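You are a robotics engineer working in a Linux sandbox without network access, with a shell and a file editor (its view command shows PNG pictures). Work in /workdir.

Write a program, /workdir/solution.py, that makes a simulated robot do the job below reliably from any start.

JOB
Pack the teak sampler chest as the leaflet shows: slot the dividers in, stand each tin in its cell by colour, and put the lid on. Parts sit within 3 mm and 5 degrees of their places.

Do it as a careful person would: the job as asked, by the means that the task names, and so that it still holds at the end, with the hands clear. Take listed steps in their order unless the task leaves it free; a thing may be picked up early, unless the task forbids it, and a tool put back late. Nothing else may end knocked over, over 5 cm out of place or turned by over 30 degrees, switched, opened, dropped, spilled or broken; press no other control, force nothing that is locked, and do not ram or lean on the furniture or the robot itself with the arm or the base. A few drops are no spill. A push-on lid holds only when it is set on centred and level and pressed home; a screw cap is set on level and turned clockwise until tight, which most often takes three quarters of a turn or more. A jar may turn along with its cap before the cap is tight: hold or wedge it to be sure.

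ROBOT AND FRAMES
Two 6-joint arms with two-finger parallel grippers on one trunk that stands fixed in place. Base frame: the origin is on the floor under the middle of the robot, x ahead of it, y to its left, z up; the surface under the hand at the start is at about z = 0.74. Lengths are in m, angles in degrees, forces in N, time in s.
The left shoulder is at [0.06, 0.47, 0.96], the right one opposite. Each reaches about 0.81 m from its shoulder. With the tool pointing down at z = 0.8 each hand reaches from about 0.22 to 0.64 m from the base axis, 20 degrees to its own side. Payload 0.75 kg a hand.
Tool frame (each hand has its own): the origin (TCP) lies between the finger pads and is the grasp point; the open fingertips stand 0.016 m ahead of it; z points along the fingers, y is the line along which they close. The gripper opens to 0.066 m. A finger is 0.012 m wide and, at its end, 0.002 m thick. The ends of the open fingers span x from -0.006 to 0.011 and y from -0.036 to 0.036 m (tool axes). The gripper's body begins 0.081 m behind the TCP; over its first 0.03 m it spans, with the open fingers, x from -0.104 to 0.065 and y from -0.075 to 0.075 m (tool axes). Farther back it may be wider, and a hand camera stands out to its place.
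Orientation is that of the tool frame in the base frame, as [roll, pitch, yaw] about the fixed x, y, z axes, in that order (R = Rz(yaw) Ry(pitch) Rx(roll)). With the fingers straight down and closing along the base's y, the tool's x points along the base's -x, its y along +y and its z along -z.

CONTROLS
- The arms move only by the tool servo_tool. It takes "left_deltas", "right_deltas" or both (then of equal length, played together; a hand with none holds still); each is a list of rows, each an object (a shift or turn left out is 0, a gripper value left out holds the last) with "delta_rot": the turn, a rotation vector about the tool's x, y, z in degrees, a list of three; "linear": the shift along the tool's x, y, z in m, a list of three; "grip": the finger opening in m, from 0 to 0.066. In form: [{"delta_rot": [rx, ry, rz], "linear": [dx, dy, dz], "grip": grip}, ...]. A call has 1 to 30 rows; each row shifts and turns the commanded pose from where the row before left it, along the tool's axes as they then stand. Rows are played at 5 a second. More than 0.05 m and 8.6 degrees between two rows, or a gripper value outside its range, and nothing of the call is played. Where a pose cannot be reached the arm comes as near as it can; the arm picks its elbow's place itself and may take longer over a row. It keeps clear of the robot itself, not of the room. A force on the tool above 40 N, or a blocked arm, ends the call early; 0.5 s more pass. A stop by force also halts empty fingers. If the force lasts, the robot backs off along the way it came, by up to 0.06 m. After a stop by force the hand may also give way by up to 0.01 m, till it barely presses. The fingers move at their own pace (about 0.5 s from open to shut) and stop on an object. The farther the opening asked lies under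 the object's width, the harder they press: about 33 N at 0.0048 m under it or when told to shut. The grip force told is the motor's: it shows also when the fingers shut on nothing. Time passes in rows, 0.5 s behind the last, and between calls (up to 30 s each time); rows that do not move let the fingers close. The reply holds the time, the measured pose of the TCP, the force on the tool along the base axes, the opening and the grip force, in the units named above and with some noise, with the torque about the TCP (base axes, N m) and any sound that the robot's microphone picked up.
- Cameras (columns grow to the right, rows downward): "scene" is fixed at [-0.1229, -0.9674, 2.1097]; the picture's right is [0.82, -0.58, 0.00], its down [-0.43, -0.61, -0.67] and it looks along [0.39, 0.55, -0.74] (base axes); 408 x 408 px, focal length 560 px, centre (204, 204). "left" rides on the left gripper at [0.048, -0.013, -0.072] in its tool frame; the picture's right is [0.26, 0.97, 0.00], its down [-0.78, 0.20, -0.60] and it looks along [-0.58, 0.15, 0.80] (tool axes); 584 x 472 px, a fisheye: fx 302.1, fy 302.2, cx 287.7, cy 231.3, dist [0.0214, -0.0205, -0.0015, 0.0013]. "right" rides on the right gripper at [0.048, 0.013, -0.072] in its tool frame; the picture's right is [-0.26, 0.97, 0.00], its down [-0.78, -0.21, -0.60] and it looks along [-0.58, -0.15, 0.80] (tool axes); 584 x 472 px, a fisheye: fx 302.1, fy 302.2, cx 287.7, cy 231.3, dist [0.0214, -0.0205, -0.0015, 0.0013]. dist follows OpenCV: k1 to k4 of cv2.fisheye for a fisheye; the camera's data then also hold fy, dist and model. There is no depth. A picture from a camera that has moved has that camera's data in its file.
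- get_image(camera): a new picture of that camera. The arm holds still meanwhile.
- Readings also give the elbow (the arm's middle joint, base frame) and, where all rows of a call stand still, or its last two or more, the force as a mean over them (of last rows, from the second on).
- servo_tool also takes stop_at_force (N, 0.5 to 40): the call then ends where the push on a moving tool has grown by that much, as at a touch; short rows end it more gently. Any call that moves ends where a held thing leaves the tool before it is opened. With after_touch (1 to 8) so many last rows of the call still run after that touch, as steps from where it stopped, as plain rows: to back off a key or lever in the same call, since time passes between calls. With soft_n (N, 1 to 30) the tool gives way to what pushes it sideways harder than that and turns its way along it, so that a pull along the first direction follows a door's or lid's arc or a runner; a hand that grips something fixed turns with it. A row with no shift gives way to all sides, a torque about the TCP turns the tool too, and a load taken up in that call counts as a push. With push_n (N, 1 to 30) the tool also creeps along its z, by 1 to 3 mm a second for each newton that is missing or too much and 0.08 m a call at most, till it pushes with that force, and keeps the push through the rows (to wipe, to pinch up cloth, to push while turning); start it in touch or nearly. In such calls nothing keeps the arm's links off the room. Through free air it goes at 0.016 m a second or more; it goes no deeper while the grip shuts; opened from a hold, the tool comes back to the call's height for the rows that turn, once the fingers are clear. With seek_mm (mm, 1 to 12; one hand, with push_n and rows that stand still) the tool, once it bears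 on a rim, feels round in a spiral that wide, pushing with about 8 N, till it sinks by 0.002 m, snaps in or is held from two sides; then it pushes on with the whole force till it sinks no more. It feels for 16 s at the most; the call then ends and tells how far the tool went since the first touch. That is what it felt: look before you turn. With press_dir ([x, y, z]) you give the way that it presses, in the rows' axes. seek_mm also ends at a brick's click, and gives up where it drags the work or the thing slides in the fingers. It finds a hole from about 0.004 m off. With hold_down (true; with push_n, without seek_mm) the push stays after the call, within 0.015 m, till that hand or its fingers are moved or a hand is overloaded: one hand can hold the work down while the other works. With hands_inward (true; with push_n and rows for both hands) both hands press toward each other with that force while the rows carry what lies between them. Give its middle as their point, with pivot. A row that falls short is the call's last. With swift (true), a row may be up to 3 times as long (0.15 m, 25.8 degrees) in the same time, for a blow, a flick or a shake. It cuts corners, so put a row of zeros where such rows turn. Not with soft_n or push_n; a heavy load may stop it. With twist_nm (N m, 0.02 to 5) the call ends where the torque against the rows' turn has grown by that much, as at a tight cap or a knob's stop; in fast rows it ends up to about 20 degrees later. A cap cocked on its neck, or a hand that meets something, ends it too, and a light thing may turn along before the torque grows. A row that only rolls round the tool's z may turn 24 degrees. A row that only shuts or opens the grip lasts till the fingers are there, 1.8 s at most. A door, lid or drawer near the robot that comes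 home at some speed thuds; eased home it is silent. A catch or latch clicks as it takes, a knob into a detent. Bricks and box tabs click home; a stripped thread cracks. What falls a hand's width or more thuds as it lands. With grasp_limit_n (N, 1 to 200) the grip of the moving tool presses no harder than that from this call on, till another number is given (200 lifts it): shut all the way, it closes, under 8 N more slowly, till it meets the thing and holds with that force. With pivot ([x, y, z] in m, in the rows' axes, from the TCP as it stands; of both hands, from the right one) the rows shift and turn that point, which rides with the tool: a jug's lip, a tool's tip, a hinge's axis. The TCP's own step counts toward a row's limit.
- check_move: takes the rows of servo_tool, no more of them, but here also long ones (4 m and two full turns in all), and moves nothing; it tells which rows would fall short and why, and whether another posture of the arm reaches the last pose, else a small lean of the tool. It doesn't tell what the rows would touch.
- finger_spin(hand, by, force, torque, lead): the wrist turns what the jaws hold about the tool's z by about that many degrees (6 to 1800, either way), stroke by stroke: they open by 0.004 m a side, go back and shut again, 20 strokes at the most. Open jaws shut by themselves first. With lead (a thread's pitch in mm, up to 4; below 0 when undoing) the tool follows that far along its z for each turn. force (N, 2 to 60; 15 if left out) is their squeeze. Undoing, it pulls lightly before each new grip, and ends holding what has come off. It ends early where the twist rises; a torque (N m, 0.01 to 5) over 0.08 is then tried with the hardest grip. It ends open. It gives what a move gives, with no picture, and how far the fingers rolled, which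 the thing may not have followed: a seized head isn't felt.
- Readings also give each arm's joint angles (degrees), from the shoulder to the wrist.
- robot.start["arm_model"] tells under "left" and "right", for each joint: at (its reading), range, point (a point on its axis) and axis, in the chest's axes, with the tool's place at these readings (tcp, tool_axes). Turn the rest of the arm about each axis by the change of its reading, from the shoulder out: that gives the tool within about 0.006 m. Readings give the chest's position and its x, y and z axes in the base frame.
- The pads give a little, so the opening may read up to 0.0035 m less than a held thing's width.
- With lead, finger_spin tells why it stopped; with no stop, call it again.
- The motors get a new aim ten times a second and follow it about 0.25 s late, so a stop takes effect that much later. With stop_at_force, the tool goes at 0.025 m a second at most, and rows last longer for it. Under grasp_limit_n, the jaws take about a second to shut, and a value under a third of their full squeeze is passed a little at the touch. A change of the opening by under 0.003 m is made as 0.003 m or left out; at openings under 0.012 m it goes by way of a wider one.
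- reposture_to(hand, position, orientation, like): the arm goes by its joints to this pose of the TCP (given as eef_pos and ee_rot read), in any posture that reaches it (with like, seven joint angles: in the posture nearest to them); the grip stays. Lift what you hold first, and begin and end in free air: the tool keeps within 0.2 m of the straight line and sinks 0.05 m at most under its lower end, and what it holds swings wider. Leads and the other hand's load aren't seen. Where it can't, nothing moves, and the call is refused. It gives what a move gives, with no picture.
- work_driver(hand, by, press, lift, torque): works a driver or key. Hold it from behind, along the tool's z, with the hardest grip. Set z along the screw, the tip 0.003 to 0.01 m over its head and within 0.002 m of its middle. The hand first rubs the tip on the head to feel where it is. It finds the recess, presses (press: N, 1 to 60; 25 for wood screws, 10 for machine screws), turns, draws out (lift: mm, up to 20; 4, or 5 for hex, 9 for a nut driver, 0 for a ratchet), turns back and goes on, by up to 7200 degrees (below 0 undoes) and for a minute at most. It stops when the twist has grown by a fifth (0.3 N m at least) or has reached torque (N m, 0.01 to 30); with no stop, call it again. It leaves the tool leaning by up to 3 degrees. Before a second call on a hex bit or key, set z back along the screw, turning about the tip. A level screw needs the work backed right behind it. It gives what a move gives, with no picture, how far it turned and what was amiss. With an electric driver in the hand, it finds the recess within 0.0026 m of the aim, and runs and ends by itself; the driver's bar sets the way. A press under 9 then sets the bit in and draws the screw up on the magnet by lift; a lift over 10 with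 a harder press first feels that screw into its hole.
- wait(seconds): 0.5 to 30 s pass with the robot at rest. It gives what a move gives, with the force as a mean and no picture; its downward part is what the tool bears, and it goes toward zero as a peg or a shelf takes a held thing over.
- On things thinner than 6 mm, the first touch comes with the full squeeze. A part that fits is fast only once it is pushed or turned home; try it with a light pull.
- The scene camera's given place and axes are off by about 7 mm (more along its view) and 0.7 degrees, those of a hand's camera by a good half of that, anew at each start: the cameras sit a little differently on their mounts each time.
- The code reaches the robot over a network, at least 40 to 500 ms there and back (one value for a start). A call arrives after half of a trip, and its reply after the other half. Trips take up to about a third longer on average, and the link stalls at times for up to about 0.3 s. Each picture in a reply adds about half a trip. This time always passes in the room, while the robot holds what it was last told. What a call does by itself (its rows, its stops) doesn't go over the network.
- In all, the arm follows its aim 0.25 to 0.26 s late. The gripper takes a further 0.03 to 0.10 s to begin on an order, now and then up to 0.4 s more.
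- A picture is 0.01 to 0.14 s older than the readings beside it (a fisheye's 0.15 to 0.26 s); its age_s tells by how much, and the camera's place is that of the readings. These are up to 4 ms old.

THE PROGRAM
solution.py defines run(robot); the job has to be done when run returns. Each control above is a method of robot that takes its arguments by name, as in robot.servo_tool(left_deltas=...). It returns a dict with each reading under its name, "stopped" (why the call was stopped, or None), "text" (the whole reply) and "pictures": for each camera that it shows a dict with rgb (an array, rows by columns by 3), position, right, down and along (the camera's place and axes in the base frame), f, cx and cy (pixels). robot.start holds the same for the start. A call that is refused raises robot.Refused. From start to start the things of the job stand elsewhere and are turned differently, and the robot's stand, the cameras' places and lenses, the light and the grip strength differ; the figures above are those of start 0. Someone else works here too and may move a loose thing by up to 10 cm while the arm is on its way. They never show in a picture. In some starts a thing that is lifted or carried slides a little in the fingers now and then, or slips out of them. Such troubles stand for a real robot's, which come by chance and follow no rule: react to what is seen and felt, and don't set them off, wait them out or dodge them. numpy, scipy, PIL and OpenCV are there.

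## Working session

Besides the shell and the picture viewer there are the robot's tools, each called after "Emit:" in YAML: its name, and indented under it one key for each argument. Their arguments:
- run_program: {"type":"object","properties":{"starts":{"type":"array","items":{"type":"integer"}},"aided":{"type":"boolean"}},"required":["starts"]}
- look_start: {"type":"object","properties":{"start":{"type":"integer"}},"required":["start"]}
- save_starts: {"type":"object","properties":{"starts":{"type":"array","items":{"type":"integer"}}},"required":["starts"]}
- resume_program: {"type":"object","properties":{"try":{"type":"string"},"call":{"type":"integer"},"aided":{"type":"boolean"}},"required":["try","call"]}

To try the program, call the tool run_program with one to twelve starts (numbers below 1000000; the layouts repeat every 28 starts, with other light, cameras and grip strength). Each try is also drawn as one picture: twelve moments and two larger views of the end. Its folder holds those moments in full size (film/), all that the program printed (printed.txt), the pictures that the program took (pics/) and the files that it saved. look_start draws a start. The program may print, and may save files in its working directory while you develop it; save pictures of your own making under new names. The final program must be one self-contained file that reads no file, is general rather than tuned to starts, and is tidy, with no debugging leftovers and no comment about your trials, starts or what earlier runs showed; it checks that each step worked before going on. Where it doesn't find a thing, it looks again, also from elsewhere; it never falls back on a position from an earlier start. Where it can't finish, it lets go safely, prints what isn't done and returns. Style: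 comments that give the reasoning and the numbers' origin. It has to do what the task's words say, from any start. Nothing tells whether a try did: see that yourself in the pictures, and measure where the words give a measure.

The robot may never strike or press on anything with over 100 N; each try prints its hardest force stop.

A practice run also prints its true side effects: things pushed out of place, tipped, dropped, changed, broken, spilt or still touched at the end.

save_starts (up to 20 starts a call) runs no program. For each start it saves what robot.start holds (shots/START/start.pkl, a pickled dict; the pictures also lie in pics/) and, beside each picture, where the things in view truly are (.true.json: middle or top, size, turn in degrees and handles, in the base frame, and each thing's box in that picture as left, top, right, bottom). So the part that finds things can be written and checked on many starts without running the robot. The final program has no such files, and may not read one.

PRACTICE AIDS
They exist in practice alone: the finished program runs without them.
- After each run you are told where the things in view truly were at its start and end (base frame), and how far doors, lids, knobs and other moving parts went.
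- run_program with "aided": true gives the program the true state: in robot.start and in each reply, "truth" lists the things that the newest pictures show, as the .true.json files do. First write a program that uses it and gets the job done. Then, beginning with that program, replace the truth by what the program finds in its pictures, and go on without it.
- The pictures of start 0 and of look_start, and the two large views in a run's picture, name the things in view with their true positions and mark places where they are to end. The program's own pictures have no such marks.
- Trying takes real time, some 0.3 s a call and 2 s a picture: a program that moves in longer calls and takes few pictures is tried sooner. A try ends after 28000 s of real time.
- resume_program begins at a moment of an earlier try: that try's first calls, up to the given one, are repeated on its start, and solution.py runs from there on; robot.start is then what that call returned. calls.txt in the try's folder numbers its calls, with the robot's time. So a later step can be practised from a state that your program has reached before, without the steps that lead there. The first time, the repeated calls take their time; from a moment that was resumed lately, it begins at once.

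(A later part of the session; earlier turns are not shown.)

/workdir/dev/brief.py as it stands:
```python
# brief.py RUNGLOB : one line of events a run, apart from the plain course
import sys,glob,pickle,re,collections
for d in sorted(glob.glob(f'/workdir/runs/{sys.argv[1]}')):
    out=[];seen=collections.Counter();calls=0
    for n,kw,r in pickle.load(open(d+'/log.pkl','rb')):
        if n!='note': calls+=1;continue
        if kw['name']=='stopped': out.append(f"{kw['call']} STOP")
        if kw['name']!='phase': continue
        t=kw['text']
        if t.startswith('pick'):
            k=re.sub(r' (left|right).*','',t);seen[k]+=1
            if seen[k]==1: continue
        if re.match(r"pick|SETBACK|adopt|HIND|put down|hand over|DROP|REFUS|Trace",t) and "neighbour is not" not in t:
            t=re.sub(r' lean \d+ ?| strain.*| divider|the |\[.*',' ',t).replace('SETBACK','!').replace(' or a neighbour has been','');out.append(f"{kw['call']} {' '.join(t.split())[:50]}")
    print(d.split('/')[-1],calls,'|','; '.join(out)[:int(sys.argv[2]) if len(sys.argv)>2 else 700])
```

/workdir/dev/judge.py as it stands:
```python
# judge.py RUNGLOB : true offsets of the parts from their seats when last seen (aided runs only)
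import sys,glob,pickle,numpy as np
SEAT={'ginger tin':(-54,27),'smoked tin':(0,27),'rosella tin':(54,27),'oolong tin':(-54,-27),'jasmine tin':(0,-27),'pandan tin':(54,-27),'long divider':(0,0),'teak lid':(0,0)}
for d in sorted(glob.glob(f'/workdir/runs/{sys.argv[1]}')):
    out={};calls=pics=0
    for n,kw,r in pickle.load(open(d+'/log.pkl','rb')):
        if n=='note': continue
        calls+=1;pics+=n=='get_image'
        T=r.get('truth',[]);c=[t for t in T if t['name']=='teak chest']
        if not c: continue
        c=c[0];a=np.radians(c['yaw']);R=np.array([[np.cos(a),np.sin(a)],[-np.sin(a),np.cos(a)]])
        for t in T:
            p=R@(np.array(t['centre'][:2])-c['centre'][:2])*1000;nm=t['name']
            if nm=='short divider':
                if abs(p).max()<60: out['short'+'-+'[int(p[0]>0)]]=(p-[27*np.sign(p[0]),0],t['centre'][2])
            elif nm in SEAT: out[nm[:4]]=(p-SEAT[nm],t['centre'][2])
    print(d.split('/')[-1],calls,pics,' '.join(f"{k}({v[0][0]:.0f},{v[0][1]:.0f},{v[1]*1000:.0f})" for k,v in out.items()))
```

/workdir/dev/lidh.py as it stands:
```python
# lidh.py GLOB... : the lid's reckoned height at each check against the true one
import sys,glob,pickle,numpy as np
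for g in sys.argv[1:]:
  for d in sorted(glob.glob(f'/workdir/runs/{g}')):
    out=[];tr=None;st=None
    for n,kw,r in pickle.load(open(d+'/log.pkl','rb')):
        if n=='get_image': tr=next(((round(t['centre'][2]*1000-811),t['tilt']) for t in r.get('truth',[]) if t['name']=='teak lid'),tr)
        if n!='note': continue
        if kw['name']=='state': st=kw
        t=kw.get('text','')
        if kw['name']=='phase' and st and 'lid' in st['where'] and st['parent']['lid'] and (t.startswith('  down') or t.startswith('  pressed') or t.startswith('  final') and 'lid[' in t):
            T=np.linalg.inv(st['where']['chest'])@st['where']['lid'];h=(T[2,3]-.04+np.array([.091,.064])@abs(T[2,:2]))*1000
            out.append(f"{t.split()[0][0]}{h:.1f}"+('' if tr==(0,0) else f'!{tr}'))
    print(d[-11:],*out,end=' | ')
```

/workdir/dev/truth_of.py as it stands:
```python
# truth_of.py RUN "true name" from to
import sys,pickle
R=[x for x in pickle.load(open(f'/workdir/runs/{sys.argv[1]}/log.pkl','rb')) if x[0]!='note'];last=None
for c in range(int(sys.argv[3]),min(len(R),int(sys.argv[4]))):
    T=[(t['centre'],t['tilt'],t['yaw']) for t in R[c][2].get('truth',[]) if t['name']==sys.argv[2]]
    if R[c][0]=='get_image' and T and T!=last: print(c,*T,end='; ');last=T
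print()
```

Emit:
run_program:
  starts: [83,84,85,86,87,88,89,90,91,92,93,94]
  aided: true

```text
start 83: the program ran to its end; ended at 637 s after 440 calls; force stops 0; side effects: none; picture: runs/026_start83/film.png
truly, at the start (base frame, m): teak chest middle [0.577, 0.068, 0.764], turned 94.0 degrees; long divider middle [0.545, 0.28, 0.76], turned 0.0 degrees; short divider middle [0.545, 0.32, 0.76], turned 0.0 degrees; short divider middle [0.545, 0.24, 0.76], turned 0.0 degrees; ginger tin middle [0.584, -0.18, 0.773], turned -60.0 degrees; smoked tin middle [0.499, -0.253, 0.773], turned -94.0 degrees; rosella tin middle [0.589, -0.102, 0.773], turned -77.0 degrees; oolong tin middle [0.504, -0.175, 0.773], turned -111.0 degrees; jasmine tin middle [0.579, -0.258, 0.773], turned -43.0 degrees; pandan tin middle [0.51, -0.097, 0.773], turned -128.0 degrees; teak lid middle [0.546, 0.421, 0.775], turned 0.0 degrees; woodwork tray middle [0.545, 0.355, 0.747], turned -90.0 degrees
truly, at the end (base frame, m): teak chest middle [0.311, -0.006, 0.764], turned 90.0 degrees; teak lid middle [0.311, -0.007, 0.811], turned -90.0 degrees; woodwork tray middle [0.545, 0.356, 0.747], turned -90.0 degrees; tin tray middle [0.544, -0.177, 0.746], turned -94.0 degrees; green t-shirt middle [0.517, 0.652, 0.777], its own corners (two of the hem, then the upper outer ends) [[0.507, 0.569, 0.742], [0.489, 0.659, 0.742], [0.618, 0.669, 0.741], [0.442, 0.595, 0.741]], the middle of its top edge [0.586, 0.74, 0.747], 17% lying open
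The chest is packed and closed; the tins were measured within 1.3 mm of their places.

start 84: the program ran to its end; ended at 554 s after 432 calls; force stops 0; side effects: none; picture: runs/026_start84/film.png
truly, at the start (base frame, m): teak chest middle [0.548, -0.022, 0.764], turned 7.0 degrees; long divider middle [0.587, 0.191, 0.76], turned 1.0 degrees; short divider middle [0.586, 0.231, 0.76], turned 1.0 degrees; short divider middle [0.588, 0.151, 0.76], turned 1.0 degrees; ginger tin middle [0.592, -0.311, 0.773], turned -50.0 degrees; smoked tin middle [0.52, -0.397, 0.773], turned -84.0 degrees; rosella tin middle [0.583, -0.233, 0.773], turned -67.0 degrees; oolong tin middle [0.512, -0.319, 0.773], turned -101.0 degrees; jasmine tin middle [0.6, -0.388, 0.773], turned -33.0 degrees; pandan tin middle [0.504, -0.242, 0.773], turned -118.0 degrees; teak lid middle [0.584, 0.332, 0.775], turned 1.0 degrees; tin tray middle [0.552, -0.315, 0.746], turned -84.0 degrees
truly, at the end (base frame, m): teak chest middle [0.313, -0.005, 0.764], turned 91.0 degrees; teak lid middle [0.314, -0.005, 0.811], turned -89.0 degrees; tin tray middle [0.552, -0.315, 0.746], turned -84.0 degrees; green t-shirt middle [0.517, 0.552, 0.777], its own corners (two of the hem, then the upper outer ends) [[0.507, 0.469, 0.742], [0.489, 0.559, 0.742], [0.618, 0.569, 0.741], [0.442, 0.495, 0.741]], the middle of its top edge [0.586, 0.64, 0.747], 17% lying open; woodwork tray middle [0.585, 0.273, 0.747], turned -89.0 degrees
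The chest is packed and closed; the tins were measured within 1.2 mm of their places.

start 85: the program ran to its end; ended at 733 s after 445 calls; force stops 0; side effects: none; picture: runs/026_start85/film.png
truly, at the start (base frame, m): teak chest middle [0.55, -0.03, 0.764], turned -89.0 degrees; long divider middle [0.541, 0.156, 0.76], turned -2.0 degrees; short divider middle [0.542, 0.196, 0.76], turned -2.0 degrees; short divider middle [0.539, 0.116, 0.76], turned -2.0 degrees; ginger tin middle [0.596, -0.288, 0.773], turned -55.0 degrees; smoked tin middle [0.518, -0.368, 0.773], turned -89.0 degrees; rosella tin middle [0.594, -0.21, 0.773], turned -72.0 degrees; oolong tin middle [0.516, -0.29, 0.773], turned -106.0 degrees; jasmine tin middle [0.598, -0.366, 0.773], turned -38.0 degrees; pandan tin middle [0.514, -0.212, 0.773], turned -123.0 degrees; teak lid middle [0.546, 0.297, 0.775], turned -2.0 degrees; tin tray middle [0.556, -0.289, 0.746], turned -89.0 degrees; woodwork tray middle [0.544, 0.231, 0.747], turned -92.0 degrees
truly, at the end (base frame, m): teak chest middle [0.316, -0.008, 0.764], turned -93.0 degrees; teak lid middle [0.316, -0.008, 0.811], turned -93.0 degrees; green t-shirt middle [0.517, 0.503, 0.777], its own corners (two of the hem, then the upper outer ends) [[0.507, 0.419, 0.742], [0.489, 0.51, 0.742], [0.618, 0.519, 0.741], [0.442, 0.445, 0.741]], the middle of its top edge [0.586, 0.591, 0.747], 17% lying open; tin tray middle [0.556, -0.289, 0.746], turned -89.0 degrees; woodwork tray middle [0.544, 0.231, 0.747], turned -92.0 degrees
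The chest is packed and closed; the tins were measured within 1.6 mm of their places.

start 86: the program ran to its end; ended at 507 s after 402 calls; force stops 0; side effects: none; picture: runs/026_start86/film.png
truly, at the start (base frame, m): teak chest middle [0.57, 0.0, 0.764], turned 125.0 degrees; long divider middle [0.552, 0.255, 0.76], turned 1.0 degrees; short divider middle [0.551, 0.295, 0.76], turned 1.0 degrees; short divider middle [0.552, 0.215, 0.76], turned 1.0 degrees; ginger tin middle [0.578, -0.267, 0.773], turned -63.0 degrees; smoked tin middle [0.489, -0.335, 0.773], turned -97.0 degrees; rosella tin middle [0.587, -0.19, 0.773], turned -80.0 degrees; oolong tin middle [0.498, -0.258, 0.773], turned -114.0 degrees; jasmine tin middle [0.569, -0.345, 0.773], turned -46.0 degrees; pandan tin middle [0.507, -0.18, 0.773], turned -131.0 degrees; teak lid middle [0.549, 0.396, 0.775], turned 1.0 degrees; tin tray middle [0.538, -0.263, 0.746], turned -97.0 degrees
truly, at the end (base frame, m): teak chest middle [0.308, -0.013, 0.764], turned 90.0 degrees; teak lid middle [0.308, -0.014, 0.811], turned -90.0 degrees; woodwork tray middle [0.55, 0.33, 0.747], turned -89.0 degrees; tin tray middle [0.538, -0.263, 0.746], turned -97.0 degrees; green t-shirt middle [0.517, 0.603, 0.777], its own corners (two of the hem, then the upper outer ends) [[0.507, 0.519, 0.742], [0.489, 0.61, 0.742], [0.618, 0.619, 0.741], [0.442, 0.545, 0.741]], the middle of its top edge [0.586, 0.691, 0.747], 17% lying open
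The chest is packed and closed; the tins were measured within 1.5 mm of their places.

start 87: the program ran to its end; ended at 556 s after 418 calls; force stops 0; side effects: none; picture: runs/026_start87/film.png
truly, at the start (base frame, m): teak chest middle [0.601, -0.076, 0.764], turned -92.0 degrees; long divider middle [0.564, 0.155, 0.76], turned 6.0 degrees; short divider middle [0.56, 0.194, 0.76], turned 6.0 degrees; short divider middle [0.568, 0.115, 0.76], turned 6.0 degrees; ginger tin middle [0.587, -0.32, 0.773], turned -56.0 degrees; smoked tin middle [0.507, -0.398, 0.773], turned -90.0 degrees; rosella tin middle [0.587, -0.242, 0.773], turned -73.0 degrees; oolong tin middle [0.507, -0.32, 0.773], turned -107.0 degrees; jasmine tin middle [0.587, -0.398, 0.773], turned -39.0 degrees; pandan tin middle [0.507, -0.242, 0.773], turned -124.0 degrees; teak lid middle [0.549, 0.295, 0.775], turned 6.0 degrees; woodwork tray middle [0.556, 0.229, 0.747], turned -84.0 degrees; tin tray middle [0.547, -0.32, 0.746], turned -90.0 degrees
truly, at the end (base frame, m): teak chest middle [0.316, -0.009, 0.764], turned -91.0 degrees; teak lid middle [0.316, -0.01, 0.811], turned -91.0 degrees; green t-shirt middle [0.517, 0.503, 0.777], its own corners (two of the hem, then the upper outer ends) [[0.507, 0.419, 0.742], [0.489, 0.51, 0.742], [0.618, 0.519, 0.741], [0.442, 0.445, 0.741]], the middle of its top edge [0.586, 0.591, 0.747], 17% lying open; tin tray middle [0.547, -0.32, 0.746], turned -90.0 degrees; woodwork tray middle [0.556, 0.23, 0.747], turned -84.0 degrees
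The chest is packed and closed; the tins were measured within 1.1 mm of their places.

start 88: the program ran to its end; ended at 627 s after 433 calls; force stops 0; side effects: none; picture: runs/026_start88/film.png
truly, at the start (base frame, m): teak chest middle [0.599, -0.074, 0.764], turned -106.0 degrees; long divider middle [0.578, 0.147, 0.76], turned -3.0 degrees; short divider middle [0.58, 0.187, 0.76], turned -3.0 degrees; short divider middle [0.576, 0.107, 0.76], turned -3.0 degrees; ginger tin middle [0.594, -0.33, 0.773], turned -48.0 degrees; smoked tin middle [0.526, -0.419, 0.773], turned -82.0 degrees; rosella tin middle [0.583, -0.253, 0.773], turned -65.0 degrees; oolong tin middle [0.515, -0.342, 0.773], turned -99.0 degrees; jasmine tin middle [0.606, -0.407, 0.773], turned -31.0 degrees; pandan tin middle [0.504, -0.265, 0.773], turned -116.0 degrees; teak lid middle [0.586, 0.288, 0.775], turned -3.0 degrees; tin tray middle [0.555, -0.336, 0.746], turned -82.0 degrees
truly, at the end (base frame, m): teak chest middle [0.318, -0.008, 0.764], turned -90.0 degrees; teak lid middle [0.318, -0.009, 0.811], turned -90.0 degrees; green t-shirt middle [0.517, 0.502, 0.777], its own corners (two of the hem, then the upper outer ends) [[0.507, 0.419, 0.742], [0.489, 0.509, 0.742], [0.618, 0.519, 0.741], [0.442, 0.445, 0.741]], the middle of its top edge [0.586, 0.59, 0.747], 17% lying open; tin tray middle [0.555, -0.336, 0.746], turned -82.0 degrees; woodwork tray middle [0.582, 0.223, 0.747], turned -93.0 degrees
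The chest is packed and closed; the tins were measured within 1.2 mm of their places.

start 89: the program ran to its end; ended at 700 s after 432 calls; force stops 0; side effects: none; picture: runs/026_start89/film.png
truly, at the start (base frame, m): teak chest middle [0.495, 0.098, 0.764], turned 9.0 degrees; long divider middle [0.545, 0.288, 0.76], turned 11.0 degrees; short divider middle [0.537, 0.328, 0.76], turned 11.0 degrees; short divider middle [0.552, 0.249, 0.76], turned 11.0 degrees; ginger tin middle [0.585, -0.161, 0.773], turned -55.0 degrees; smoked tin middle [0.507, -0.241, 0.773], turned -89.0 degrees; rosella tin middle [0.583, -0.083, 0.773], turned -72.0 degrees; oolong tin middle [0.505, -0.163, 0.773], turned -106.0 degrees; jasmine tin middle [0.587, -0.239, 0.773], turned -38.0 degrees; pandan tin middle [0.503, -0.085, 0.773], turned -123.0 degrees; teak lid middle [0.518, 0.427, 0.775], turned 11.0 degrees; woodwork tray middle [0.53, 0.362, 0.747], turned -79.0 degrees; tin tray middle [0.545, -0.162, 0.746], turned -89.0 degrees
truly, at the end (base frame, m): teak chest middle [0.307, -0.004, 0.764], turned -89.0 degrees; teak lid middle [0.306, -0.004, 0.811], turned -89.0 degrees; woodwork tray middle [0.53, 0.363, 0.747], turned -79.0 degrees; tin tray middle [0.545, -0.162, 0.746], turned -89.0 degrees; green t-shirt middle [0.517, 0.652, 0.777], its own corners (two of the hem, then the upper outer ends) [[0.507, 0.569, 0.742], [0.489, 0.659, 0.742], [0.618, 0.669, 0.741], [0.442, 0.595, 0.741]], the middle of its top edge [0.586, 0.74, 0.747], 17% lying open
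The chest is packed and closed; the tins were measured within 1.2 mm of their places.

start 90: the program ran to its end; ended at 559 s after 432 calls; force stops 0; side effects: none; picture: runs/026_start90/film.png
truly, at the start (base frame, m): teak chest middle [0.539, 0.075, 0.764], turned 12.0 degrees; long divider middle [0.554, 0.305, 0.76], turned 9.0 degrees; short divider middle [0.547, 0.345, 0.76], turned 9.0 degrees; short divider middle [0.56, 0.266, 0.76], turned 9.0 degrees; ginger tin middle [0.584, -0.18, 0.773], turned -58.0 degrees; smoked tin middle [0.501, -0.255, 0.773], turned -92.0 degrees; rosella tin middle [0.587, -0.102, 0.773], turned -75.0 degrees; oolong tin middle [0.504, -0.177, 0.773], turned -109.0 degrees; jasmine tin middle [0.581, -0.258, 0.773], turned -41.0 degrees; pandan tin middle [0.507, -0.099, 0.773], turned -126.0 degrees; teak lid middle [0.531, 0.444, 0.775], turned 9.0 degrees; woodwork tray middle [0.541, 0.379, 0.747], turned -81.0 degrees
truly, at the end (base frame, m): teak chest middle [0.317, -0.001, 0.764], turned -89.0 degrees; teak lid middle [0.316, -0.001, 0.811], turned -89.0 degrees; woodwork tray middle [0.541, 0.379, 0.747], turned -81.0 degrees; tin tray middle [0.544, -0.179, 0.746], turned -92.0 degrees; green t-shirt middle [0.517, 0.652, 0.777], its own corners (two of the hem, then the upper outer ends) [[0.507, 0.569, 0.742], [0.489, 0.659, 0.742], [0.618, 0.669, 0.741], [0.442, 0.595, 0.741]], the middle of its top edge [0.586, 0.74, 0.747], 17% lying open
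The chest is packed and closed; the tins were measured within 1.4 mm of their places.

start 91: the program ran to its end; ended at 605 s after 432 calls; force stops 0; side effects: none; picture: runs/026_start91/film.png
truly, at the start (base frame, m): teak chest middle [0.501, -0.018, 0.764], turned -178.0 degrees; long divider middle [0.54, 0.156, 0.76], turned -3.0 degrees; short divider middle [0.541, 0.196, 0.76], turned -3.0 degrees; short divider middle [0.538, 0.116, 0.76], turned -3.0 degrees; ginger tin middle [0.569, -0.334, 0.773], turned -56.0 degrees; smoked tin middle [0.488, -0.411, 0.773], turned -90.0 degrees; rosella tin middle [0.569, -0.256, 0.773], turned -73.0 degrees; oolong tin middle [0.489, -0.333, 0.773], turned -107.0 degrees; jasmine tin middle [0.568, -0.412, 0.773], turned -39.0 degrees; pandan tin middle [0.489, -0.255, 0.773], turned -124.0 degrees; teak lid middle [0.546, 0.297, 0.775], turned -3.0 degrees; tin tray middle [0.529, -0.333, 0.746], turned -90.0 degrees; woodwork tray middle [0.543, 0.231, 0.747], turned -93.0 degrees
truly, at the end (base frame, m): teak chest middle [0.318, -0.007, 0.764], turned -91.0 degrees; teak lid middle [0.318, -0.008, 0.811], turned -91.0 degrees; tin tray middle [0.529, -0.333, 0.746], turned -90.0 degrees; green t-shirt middle [0.517, 0.502, 0.777], its own corners (two of the hem, then the upper outer ends) [[0.507, 0.419, 0.742], [0.489, 0.509, 0.742], [0.618, 0.519, 0.741], [0.442, 0.445, 0.741]], the middle of its top edge [0.586, 0.59, 0.747], 17% lying open; woodwork tray middle [0.543, 0.226, 0.747], turned -93.0 degrees
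The chest is packed and closed; the tins were measured within 1.3 mm of their places.

start 92: the program ran to its end; ended at 716 s after 435 calls; force stops 0; side effects: none; picture: runs/026_start92/film.png
truly, at the start (base frame, m): teak chest middle [0.58, 0.066, 0.764], turned -174.0 degrees; long divider middle [0.585, 0.237, 0.76], turned 1.0 degrees; short divider middle [0.585, 0.277, 0.76], turned 1.0 degrees; short divider middle [0.586, 0.197, 0.76], turned 1.0 degrees; ginger tin middle [0.587, -0.205, 0.773], turned -53.0 degrees; smoked tin middle [0.511, -0.286, 0.773], turned -87.0 degrees; rosella tin middle [0.584, -0.127, 0.773], turned -70.0 degrees; oolong tin middle [0.507, -0.208, 0.773], turned -104.0 degrees; jasmine tin middle [0.591, -0.283, 0.773], turned -36.0 degrees; pandan tin middle [0.504, -0.13, 0.773], turned -121.0 degrees; teak lid middle [0.583, 0.378, 0.775], turned 1.0 degrees; green t-shirt middle [0.517, 0.602, 0.777], its own corners (two of the hem, then the upper outer ends) [[0.507, 0.519, 0.742], [0.489, 0.609, 0.742], [0.618, 0.619, 0.741], [0.442, 0.545, 0.741]], the middle of its top edge [0.586, 0.69, 0.747], 17% lying open
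truly, at the end (base frame, m): teak chest middle [0.321, -0.003, 0.764], turned 90.0 degrees; teak lid middle [0.321, -0.003, 0.811], turned -90.0 degrees; tin tray middle [0.547, -0.207, 0.746], turned -87.0 degrees; woodwork tray middle [0.584, 0.309, 0.747], turned -89.0 degrees; green t-shirt middle [0.517, 0.602, 0.777], its own corners (two of the hem, then the upper outer ends) [[0.507, 0.519, 0.742], [0.489, 0.609, 0.742], [0.618, 0.619, 0.741], [0.442, 0.545, 0.741]], the middle of its top edge [0.586, 0.69, 0.747], 17% lying open
The chest is packed and closed; the tins were measured within 1.4 mm of their places.

start 93: the program ran to its end; ended at 546 s after 407 calls; force stops 0; side effects: none; picture: runs/026_start93/film.png
truly, at the start (base frame, m): teak chest middle [0.524, -0.016, 0.764], turned 22.0 degrees; long divider middle [0.57, 0.207, 0.76], turned 6.0 degrees; short divider middle [0.565, 0.247, 0.76], turned 6.0 degrees; short divider middle [0.574, 0.167, 0.76], turned 6.0 degrees; ginger tin middle [0.582, -0.269, 0.773], turned -46.0 degrees; smoked tin middle [0.517, -0.36, 0.773], turned -80.0 degrees; rosella tin middle [0.569, -0.193, 0.773], turned -63.0 degrees; oolong tin middle [0.504, -0.283, 0.773], turned -97.0 degrees; jasmine tin middle [0.596, -0.346, 0.773], turned -29.0 degrees; pandan tin middle [0.49, -0.206, 0.773], turned -114.0 degrees; teak lid middle [0.555, 0.347, 0.775], turned 6.0 degrees; woodwork tray middle [0.562, 0.281, 0.747], turned -84.0 degrees; tin tray middle [0.543, -0.276, 0.746], turned -80.0 degrees
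truly, at the end (base frame, m): teak chest middle [0.311, -0.005, 0.764], turned 88.0 degrees; teak lid middle [0.311, -0.006, 0.811], turned -92.0 degrees; tin tray middle [0.543, -0.276, 0.746], turned -80.0 degrees; woodwork tray middle [0.562, 0.28, 0.747], turned -84.0 degrees; green t-shirt middle [0.517, 0.552, 0.777], its own corners (two of the hem, then the upper outer ends) [[0.507, 0.469, 0.742], [0.489, 0.559, 0.742], [0.618, 0.569, 0.741], [0.442, 0.495, 0.741]], the middle of its top edge [0.586, 0.64, 0.747], 17% lying open
The chest is packed and closed; the tins were measured within 1.4 mm of their places.

start 94: the program ran to its end; ended at 792 s after 461 calls; force stops 0; side effects: none; picture: runs/026_start94/film.png
truly, at the start (base frame, m): teak chest middle [0.571, -0.045, 0.764], turned -23.0 degrees; long divider middle [0.568, 0.209, 0.76], turned -4.0 degrees; short divider middle [0.571, 0.248, 0.76], turned -4.0 degrees; short divider middle [0.565, 0.169, 0.76], turned -4.0 degrees; ginger tin middle [0.581, -0.315, 0.773], turned -58.0 degrees; smoked tin middle [0.498, -0.39, 0.773], turned -92.0 degrees; rosella tin middle [0.584, -0.237, 0.773], turned -75.0 degrees; oolong tin middle [0.501, -0.312, 0.773], turned -109.0 degrees; jasmine tin middle [0.578, -0.393, 0.773], turned -41.0 degrees; pandan tin middle [0.504, -0.234, 0.773], turned -126.0 degrees; teak lid middle [0.578, 0.349, 0.775], turned -4.0 degrees; tin tray middle [0.541, -0.313, 0.746], turned -92.0 degrees; woodwork tray middle [0.573, 0.283, 0.747], turned -94.0 degrees
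truly, at the end (base frame, m): teak chest middle [0.313, -0.006, 0.764], turned -90.0 degrees; teak lid middle [0.313, -0.006, 0.811], turned -90.0 degrees; tin tray middle [0.541, -0.313, 0.746], turned -92.0 degrees; woodwork tray middle [0.573, 0.284, 0.747], turned -94.0 degrees; green t-shirt middle [0.517, 0.552, 0.777], its own corners (two of the hem, then the upper outer ends) [[0.507, 0.469, 0.742], [0.489, 0.559, 0.742], [0.618, 0.569, 0.741], [0.442, 0.495, 0.741]], the middle of its top edge [0.586, 0.64, 0.747], 17% lying open
The chest is packed and closed; the tins were measured within 1.5 mm of their places.
```

```bash
cd /workdir; python3 dev/judge.py '026*'; python3 dev/brief.py '026*' 700; python3 dev/lidh.py '026*'; echo; python3 dev/inhand.py '026*'
```

```text
026_start83 441 176 long(0,0,768) ging(0,0,781) smok(-0,0,781) rose(-1,0,781) oolo(1,-0,781) jasm(1,-0,781) pand(0,1,781) teak(-1,-0,811) short-(-0,-0,768) short+(0,0,768)
026_start84 433 169 long(0,0,768) ging(0,-0,781) smok(0,-0,781) rose(1,0,781) oolo(1,-1,781) jasm(2,-1,781) pand(2,-1,781) teak(-0,-1,811) short-(-0,-1,768) short+(1,1,768)
026_start85 446 173 long(0,0,768) ging(-0,-2,781) smok(-0,0,781) rose(1,-0,781) oolo(-1,-1,781) jasm(-2,-1,781) pand(-1,-0,781) teak(0,0,811) short-(-0,-0,768) short+(-1,-1,768)
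026_start86 403 159 long(0,0,768) ging(-1,-0,781) smok(-0,2,781) rose(-1,-0,781) oolo(-0,1,781) jasm(0,-0,781) pand(0,1,781) teak(-1,-0,811) short-(-0,-0,768) short+(0,0,768)
026_start87 419 161 long(0,0,768) ging(1,0,781) smok(-0,-0,781) rose(-0,-0,781) oolo(-1,0,781) jasm(0,0,781) pand(-2,-0,781) teak(1,0,811) short-(0,-0,768) short+(0,-1,768)
026_start88 434 167 long(0,0,768) ging(-1,-0,781) smok(0,-0,781) rose(0,-0,781) oolo(0,-0,781) jasm(-0,1,781) pand(-1,1,781) teak(1,-0,811) short-(1,0,768) short+(0,-0,768)
026_start89 433 164 long(0,0,768) ging(-1,-0,781) smok(-1,0,781) rose(-2,0,781) oolo(-0,-1,781) jasm(1,1,781) pand(1,1,781) teak(-0,-1,811) short-(0,0,768) short+(-1,-0,768)
026_start90 433 166 long(-0,-1,768) ging(-1,-0,781) smok(-2,0,781) rose(-1,1,781) oolo(1,-1,781) jasm(-1,1,781) pand(-1,1,781) teak(-0,-1,811) short-(-0,-1,768) short+(-0,-0,768)
026_start91 433 166 long(0,0,768) ging(1,0,781) smok(1,1,781) rose(-0,1,781) oolo(-1,1,781) jasm(-1,-0,781) pand(1,-0,781) teak(1,0,811) short-(-0,1,768) short+(0,-1,768)
026_start92 436 172 long(0,0,768) ging(1,-1,781) smok(1,1,781) rose(0,0,781) oolo(0,0,781) jasm(0,1,781) pand(1,1,781) teak(0,0,811) short-(0,-0,768) short+(0,0,768)
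026_start93 408 160 long(0,-1,768) ging(-1,-1,781) smok(2,-1,781) rose(1,-0,781) oolo(-0,-1,781) jasm(-0,-0,781) pand(0,-1,781) teak(-1,-0,811) short-(0,-1,768) short+(0,-1,768)
026_start94 462 180 long(0,0,768) ging(0,1,781) smok(0,1,781) rose(0,0,781) oolo(0,-0,781) jasm(-1,-2,781) pand(-2,-0,781) teak(0,0,811) short-(-1,0,768) short+(-1,-0,768)
026_start83 441 | 10 pick chest left; 35 pick long left; 155 pick second short left; 196 pick yellow tin right
026_start84 433 | 11 pick chest right; 78 pick first short left; 373 pick green tin right
026_start85 446 | 72 pick first short left; 166 pick yellow tin right; 202 pick yellow tin left
026_start86 403 | 33 pick long left
026_start87 419 | 325 pick yellow tin left
026_start88 434 | 11 pick chest right; 13 pick chest right; 341 pick white tin right
026_start89 433 | 114 pick second short left; 153 pick yellow tin right; 189 pick yellow tin left
026_start90 433 | 33 pick long left; 35 pick long left; 176 pick yellow tin right; 337 pick blue tin right; 359 pick green tin right
026_start91 433 | 11 pick chest right; 86 pick first short left; 175 pick yellow tin right; 370 pick green tin left
026_start92 436 | 195 pick yellow tin right
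026_start93 408 | 11 pick chest right; 80 pick first short left; 162 pick yellow tin right; 193 pick black tin right
026_start94 462 | 36 pick long left; 320 pick blue tin right
026_start83 d0.8 p1.1 f0.9 | 026_start84 d0.9 p0.8 f1.2 | 026_start85 d-0.1 p-0.1 f0.1 | 026_start86 d0.9 p1.2 f1.1 | 026_start87 d1.6 p1.8 f0.9 | 026_start88 d0.7 p0.8 f0.9 | 026_start89 d0.5 p0.8 f0.8 | 026_start90 d1.2 p2.6!(1, 0) f1.1 | 026_start91 d0.9 p1.2 f1.2 | 026_start92 d0.5 p0.8 f1.0 | 026_start93 d0.5 p0.8 f1.0 | 026_start94 d0.0 p0.1 f0.4 | 
yellow tin 12 dz mean/sd 0.51 0.33 xy 0.7 tilt 1.1 n 6.5
     []
black tin 12 dz mean/sd 0.42 0.24 xy 0.61 tilt 1.1 n 6.2
     []
red tin 12 dz mean/sd 0.59 0.32 xy 0.94 tilt 1.0 n 5.4
     []
blue tin 12 dz mean/sd 0.32 0.19 xy 0.76 tilt 1.0 n 6.3
     []
white tin 12 dz mean/sd 0.9 0.54 xy 0.76 tilt 2.0 n 6.6
     [('026_start85', 0.7, 0.8, 6, 13), ('026_start94', 2.4, 1.5, 6, 14)]
green tin 12 dz mean/sd 0.42 0.21 xy 0.94 tilt 1.0 n 6.2
     [('026_start89', 0.1, 2.0, 1, 4)]
```

```bash
cd /workdir; for r in 85 94; do python3 dev/story.py 026_start$r hs | awk '/pick white/{p=1} /pick green/{p=0} p' | grep -v "see \(chest\|long\|first\|second\|lid\|green\|red\|blue\|black\|yellow\)" | cut -c1-110 | head -44; python3 dev/truth_of.py 026_start$r "jasmine tin" 280 440; done
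```

```text
318 pick white tin right lean 0 
320     see white tin (0.83, 63)
320   hover 29 [ 2.8  1.4 50.9 -0.  -0.2  0.3]
322     wider white tin 0.52 0.89 [ 1.9 -0.7  0.1 -0.3  0.  -0.6]
322     see white tin (0.89, 80)
322   hover 29 [-2.8 -0.7  0.  -0.  -0.2  0.8]
324     see white tin (0.84, 117)
324   hover 0 [-1.8 -0.  -4.4 -0.1 -0.2 -0.3]
327     see white tin (0.77, 108)
327   hover 0 [-1.1 -0.5 -0.6  0.1 -0.2 -0.1]
329   gripped 43.9 of 45.1 miss 1.3 0.2
331     see white tin (0.84, 86)
331 carry white tin
333     see white tin (0.86, 70)
336     see white tin (0.91, 77)
336   hover 4.0 entry [-1.8   0.42] [0.15 0.42 0.04] miss [1.8  0.42]
338     see white tin (0.89, 78)
338   hover 3.3 entry [ 0.58 -0.71] [-0.2  -0.14  0.1 ] miss [0.58 0.71]
340     see white tin (0.85, 78)
340   dipped to 35.6: 30.7 [ 1.9 -0.  30.4]
343     see white tin (0.89, 73)
343   hover 4.7 entry [1.26 1.01] [ 0.45 -0.11 -0.19] miss [1.26 1.01]
345     see white tin (0.88, 74)
345   hover 5.5 entry [-1.86 -0.3 ] [ 0.28  0.51 -0.12] miss [1.86 0.3 ]
347     see white tin (0.81, 77)
347   hover 9.9 entry [ 2.75 -0.05] [-0.05  0.22 -0.02] miss [2.75 0.05]
349     see white tin (0.75, 74)
349   hover 6.4 entry [0.24 1.87] [ 0.18  0.29 -0.23] miss [0.24 1.87]
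351     see white tin (0.78, 75)
351   hover 4.7 entry [-0.51  0.78] [0.11 0.35 0.06] miss [0.51 0.78]
353     see white tin (0.86, 83)
353   dipped to 0.0: 2.0 [-1.3 -0.8  1.7]
356     see white tin (0.81, 74)
356   hover 4.8 entry [0.27 0.76] [ 0.08  0.52 -0.06] miss [0.27 0.76]
358     see white tin (0.85, 68)
358   dipped to 0.0: 1.8 [-1.1 -0.9  1.3]
361     see white tin (0.88, 72)
361   hover 7.1 entry [-0.49  0.67] [ 0.38  0.44 -0.14] miss [0.49 0.67]
363     see white tin (0.88, 75)
363   dipped to 0.0: 1.9 [-1.9 -1.1  1.4]
368     see white tin (0.94, 43)
368   final [] whi[-1.4 -0.7  0.3]
282 ([0.598, -0.366, 0.773], 0, -38.0); 331 ([0.599, -0.365, 0.855], 0, -37.0); 333 ([0.291, -0.007, 0.856], 1, 6.0); 336 ([0.289, -0.008, 0.82], 0, 6.0); 338 ([0.291, -0.007, 0.82], 1, 6.0); 340 ([0.29, -0.009, 0.811], 0, 6.0); 343 ([0.291, -0.005, 0.786], 1, 6.0); 345 ([0.29, -0.007, 0.786], 0, 6.0); 347 ([0.292, -0.004, 0.791], 4, 6.0); 349 ([0.289, -0.006, 0.787], 6, 6.0); 351 ([0.289, -0.008, 0.785], 6, 7.0); 353 ([0.289, -0.008, 0.782], 3, 7.0); 356 ([0.29, -0.006, 0.785], 2, 7.0); 358 ([0.289, -0.007, 0.782], 2, 7.0); 361 ([0.29, -0.006, 0.788], 1, 7.0); 363 ([0.289, -0.007, 0.781], 0, 7.0); 368 ([0.289, -0.006, 0.781], 0, 7.0); 433 ([0.288, -0.005, 0.781], 0, 7.0); 
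338 pick white tin right lean 0 
340     see white tin (0.66, 55)
340   hover 29 [ 2.2  0.7 45.8  0.2 -0.3 -0.3]
342     see white tin (0.49, 71)
342   hover 29 [ 2.8  0.7 -0.5  0.2 -0.6  0.4]
344     wider white tin 0.84 0.85 [ 4.8  0.4 -2.8  0.1 -0.  -0.7]
344     see white tin (0.85, 96)
344   hover 0 [-2.6 -0.6  3.9  0.   0.3  0.9]
346     see white tin (0.86, 98)
346   hover 0 [ 1.2  0.   1.3  0.1 -0.1 -0.6]
348   gripped 43.7 of 45.1 miss 1.8 0.6
350     see white tin (0.65, 59)
350 carry white tin
352     see white tin (0.7, 56)
355     see white tin (0.65, 57)
355   hover 5.7 entry [ 0.66 -0.18] [-0.11 -0.42 -0.04] miss [0.66 0.18]
357     see white tin (0.77, 56)
357   dipped to 35.6: 29.5 [ 1.8  0.4 29.1]
360     see white tin (0.7, 58)
360   hover 4.4 entry [2.16 0.42] [-0.03 -0.58 -0.16] miss [2.16 0.42]
362     see white tin (0.71, 58)
362   hover 5.7 entry [-0.3  -1.13] [-0.51 -0.19 -0.12] miss [0.3  1.13]
364     see white tin (0.72, 58)
364   hover 5.2 entry [0.95 0.46] [ 0.09 -0.34 -0.01] miss [0.95 0.46]
366     see white tin (0.71, 60)
366   dipped to 0.0: 3.8 [-2.1  1.4  3.4]
369     see white tin (0.67, 58)
369   hover 5.0 entry [ 1.11 -0.06] [-0.16 -0.32 -0.06] miss [1.11 0.06]
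371     see white tin (0.72, 57)
371   hover 5.7 entry [-0.11  0.27] [ 0.05 -0.03  0.01] miss [0.11 0.27]
373     see white tin (0.73, 59)
373   dipped to 0.0: 3.7 [-2.2  0.9  3.3]
376     see white tin (0.65, 60)
376   hover 3.3 entry [1.33 0.44] [ 0.14 -0.33  0.05] miss [1.33 0.44]
378     see white tin (0.69, 60)
378   hover 8.0 entry [1.32 0.32] [-0.09 -0.04  0.06] miss [1.32 0.32]
380     see white tin (0.72, 60)
380   hover 7.5 entry [1.29 0.41] [ 0.08 -0.18  0.06] miss [1.29 0.41]
382     see white tin (0.7, 61)
382   hover 3.8 entry [-0.43 -0.83] [-0.04 -0.14  0.06] miss [0.43 0.83]
384     see white tin (0.64, 64)
384   dipped to 0.0: 4.1 [-0.9  0.9  3.6]
389     see white tin (0.97, 41)
389   final [] whi[-0.5 -1.5  0.2]
281 ([0.578, -0.393, 0.773], 0, -41.0); 350 ([0.579, -0.393, 0.858], 0, -41.0); 352 ([0.287, -0.006, 0.854], 2, -12.0); 355 ([0.289, -0.004, 0.82], 3, -12.0); 357 ([0.287, -0.008, 0.808], 4, -12.0); 360 ([0.289, -0.003, 0.783], 4, -12.0); 362 ([0.288, -0.005, 0.785], 5, -12.0); 364 ([0.288, -0.004, 0.784], 5, -12.0); 366 ([0.288, -0.004, 0.782], 4, -12.0); 369 ([0.289, -0.004, 0.784], 4, -12.0); 371 ([0.288, -0.004, 0.785], 5, -12.0); 373 ([0.288, -0.004, 0.782], 4, -12.0); 376 ([0.289, -0.004, 0.782], 4, -12.0); 378 ([0.289, -0.003, 0.787], 5, -12.0); 382 ([0.287, -0.006, 0.783], 5, -12.0); 384 ([0.287, -0.006, 0.783], 6, -12.0); 389 ([0.285, -0.006, 0.781], 0, -12.0); 
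```

```bash
cd /workdir && cat dev/final.sh && dev/final.sh && python3 dev/lint.py; wc solution.py; grep -n "NOTE\|fit.last" solution.py | head
```

```text
#!/bin/bash
# final.sh [target] : the program without the development lines
cd /workdir; out=${1:-solution.py}; cat src/*.py | grep -v 'NOTE(' | grep -v 'fit\.last' > $out; python3 -m py_compile $out && wc -l $out; awk 'length>120 {print FILENAME": "FNR": "length}' $out
1901 solution.py
unused def run
26 cv2.setNumThreads(1)    # the room's clock runs by processor time, and threads would add to it
504     # The first stage tries many guesses within three deviations; two more refine the best one.
737     """A step did not work; it may be tried again from a fresh look."""
881 # The parts, in the leaflet's order. The chest's x runs along it and its brass
 1901 12152 95649 solution.py
```

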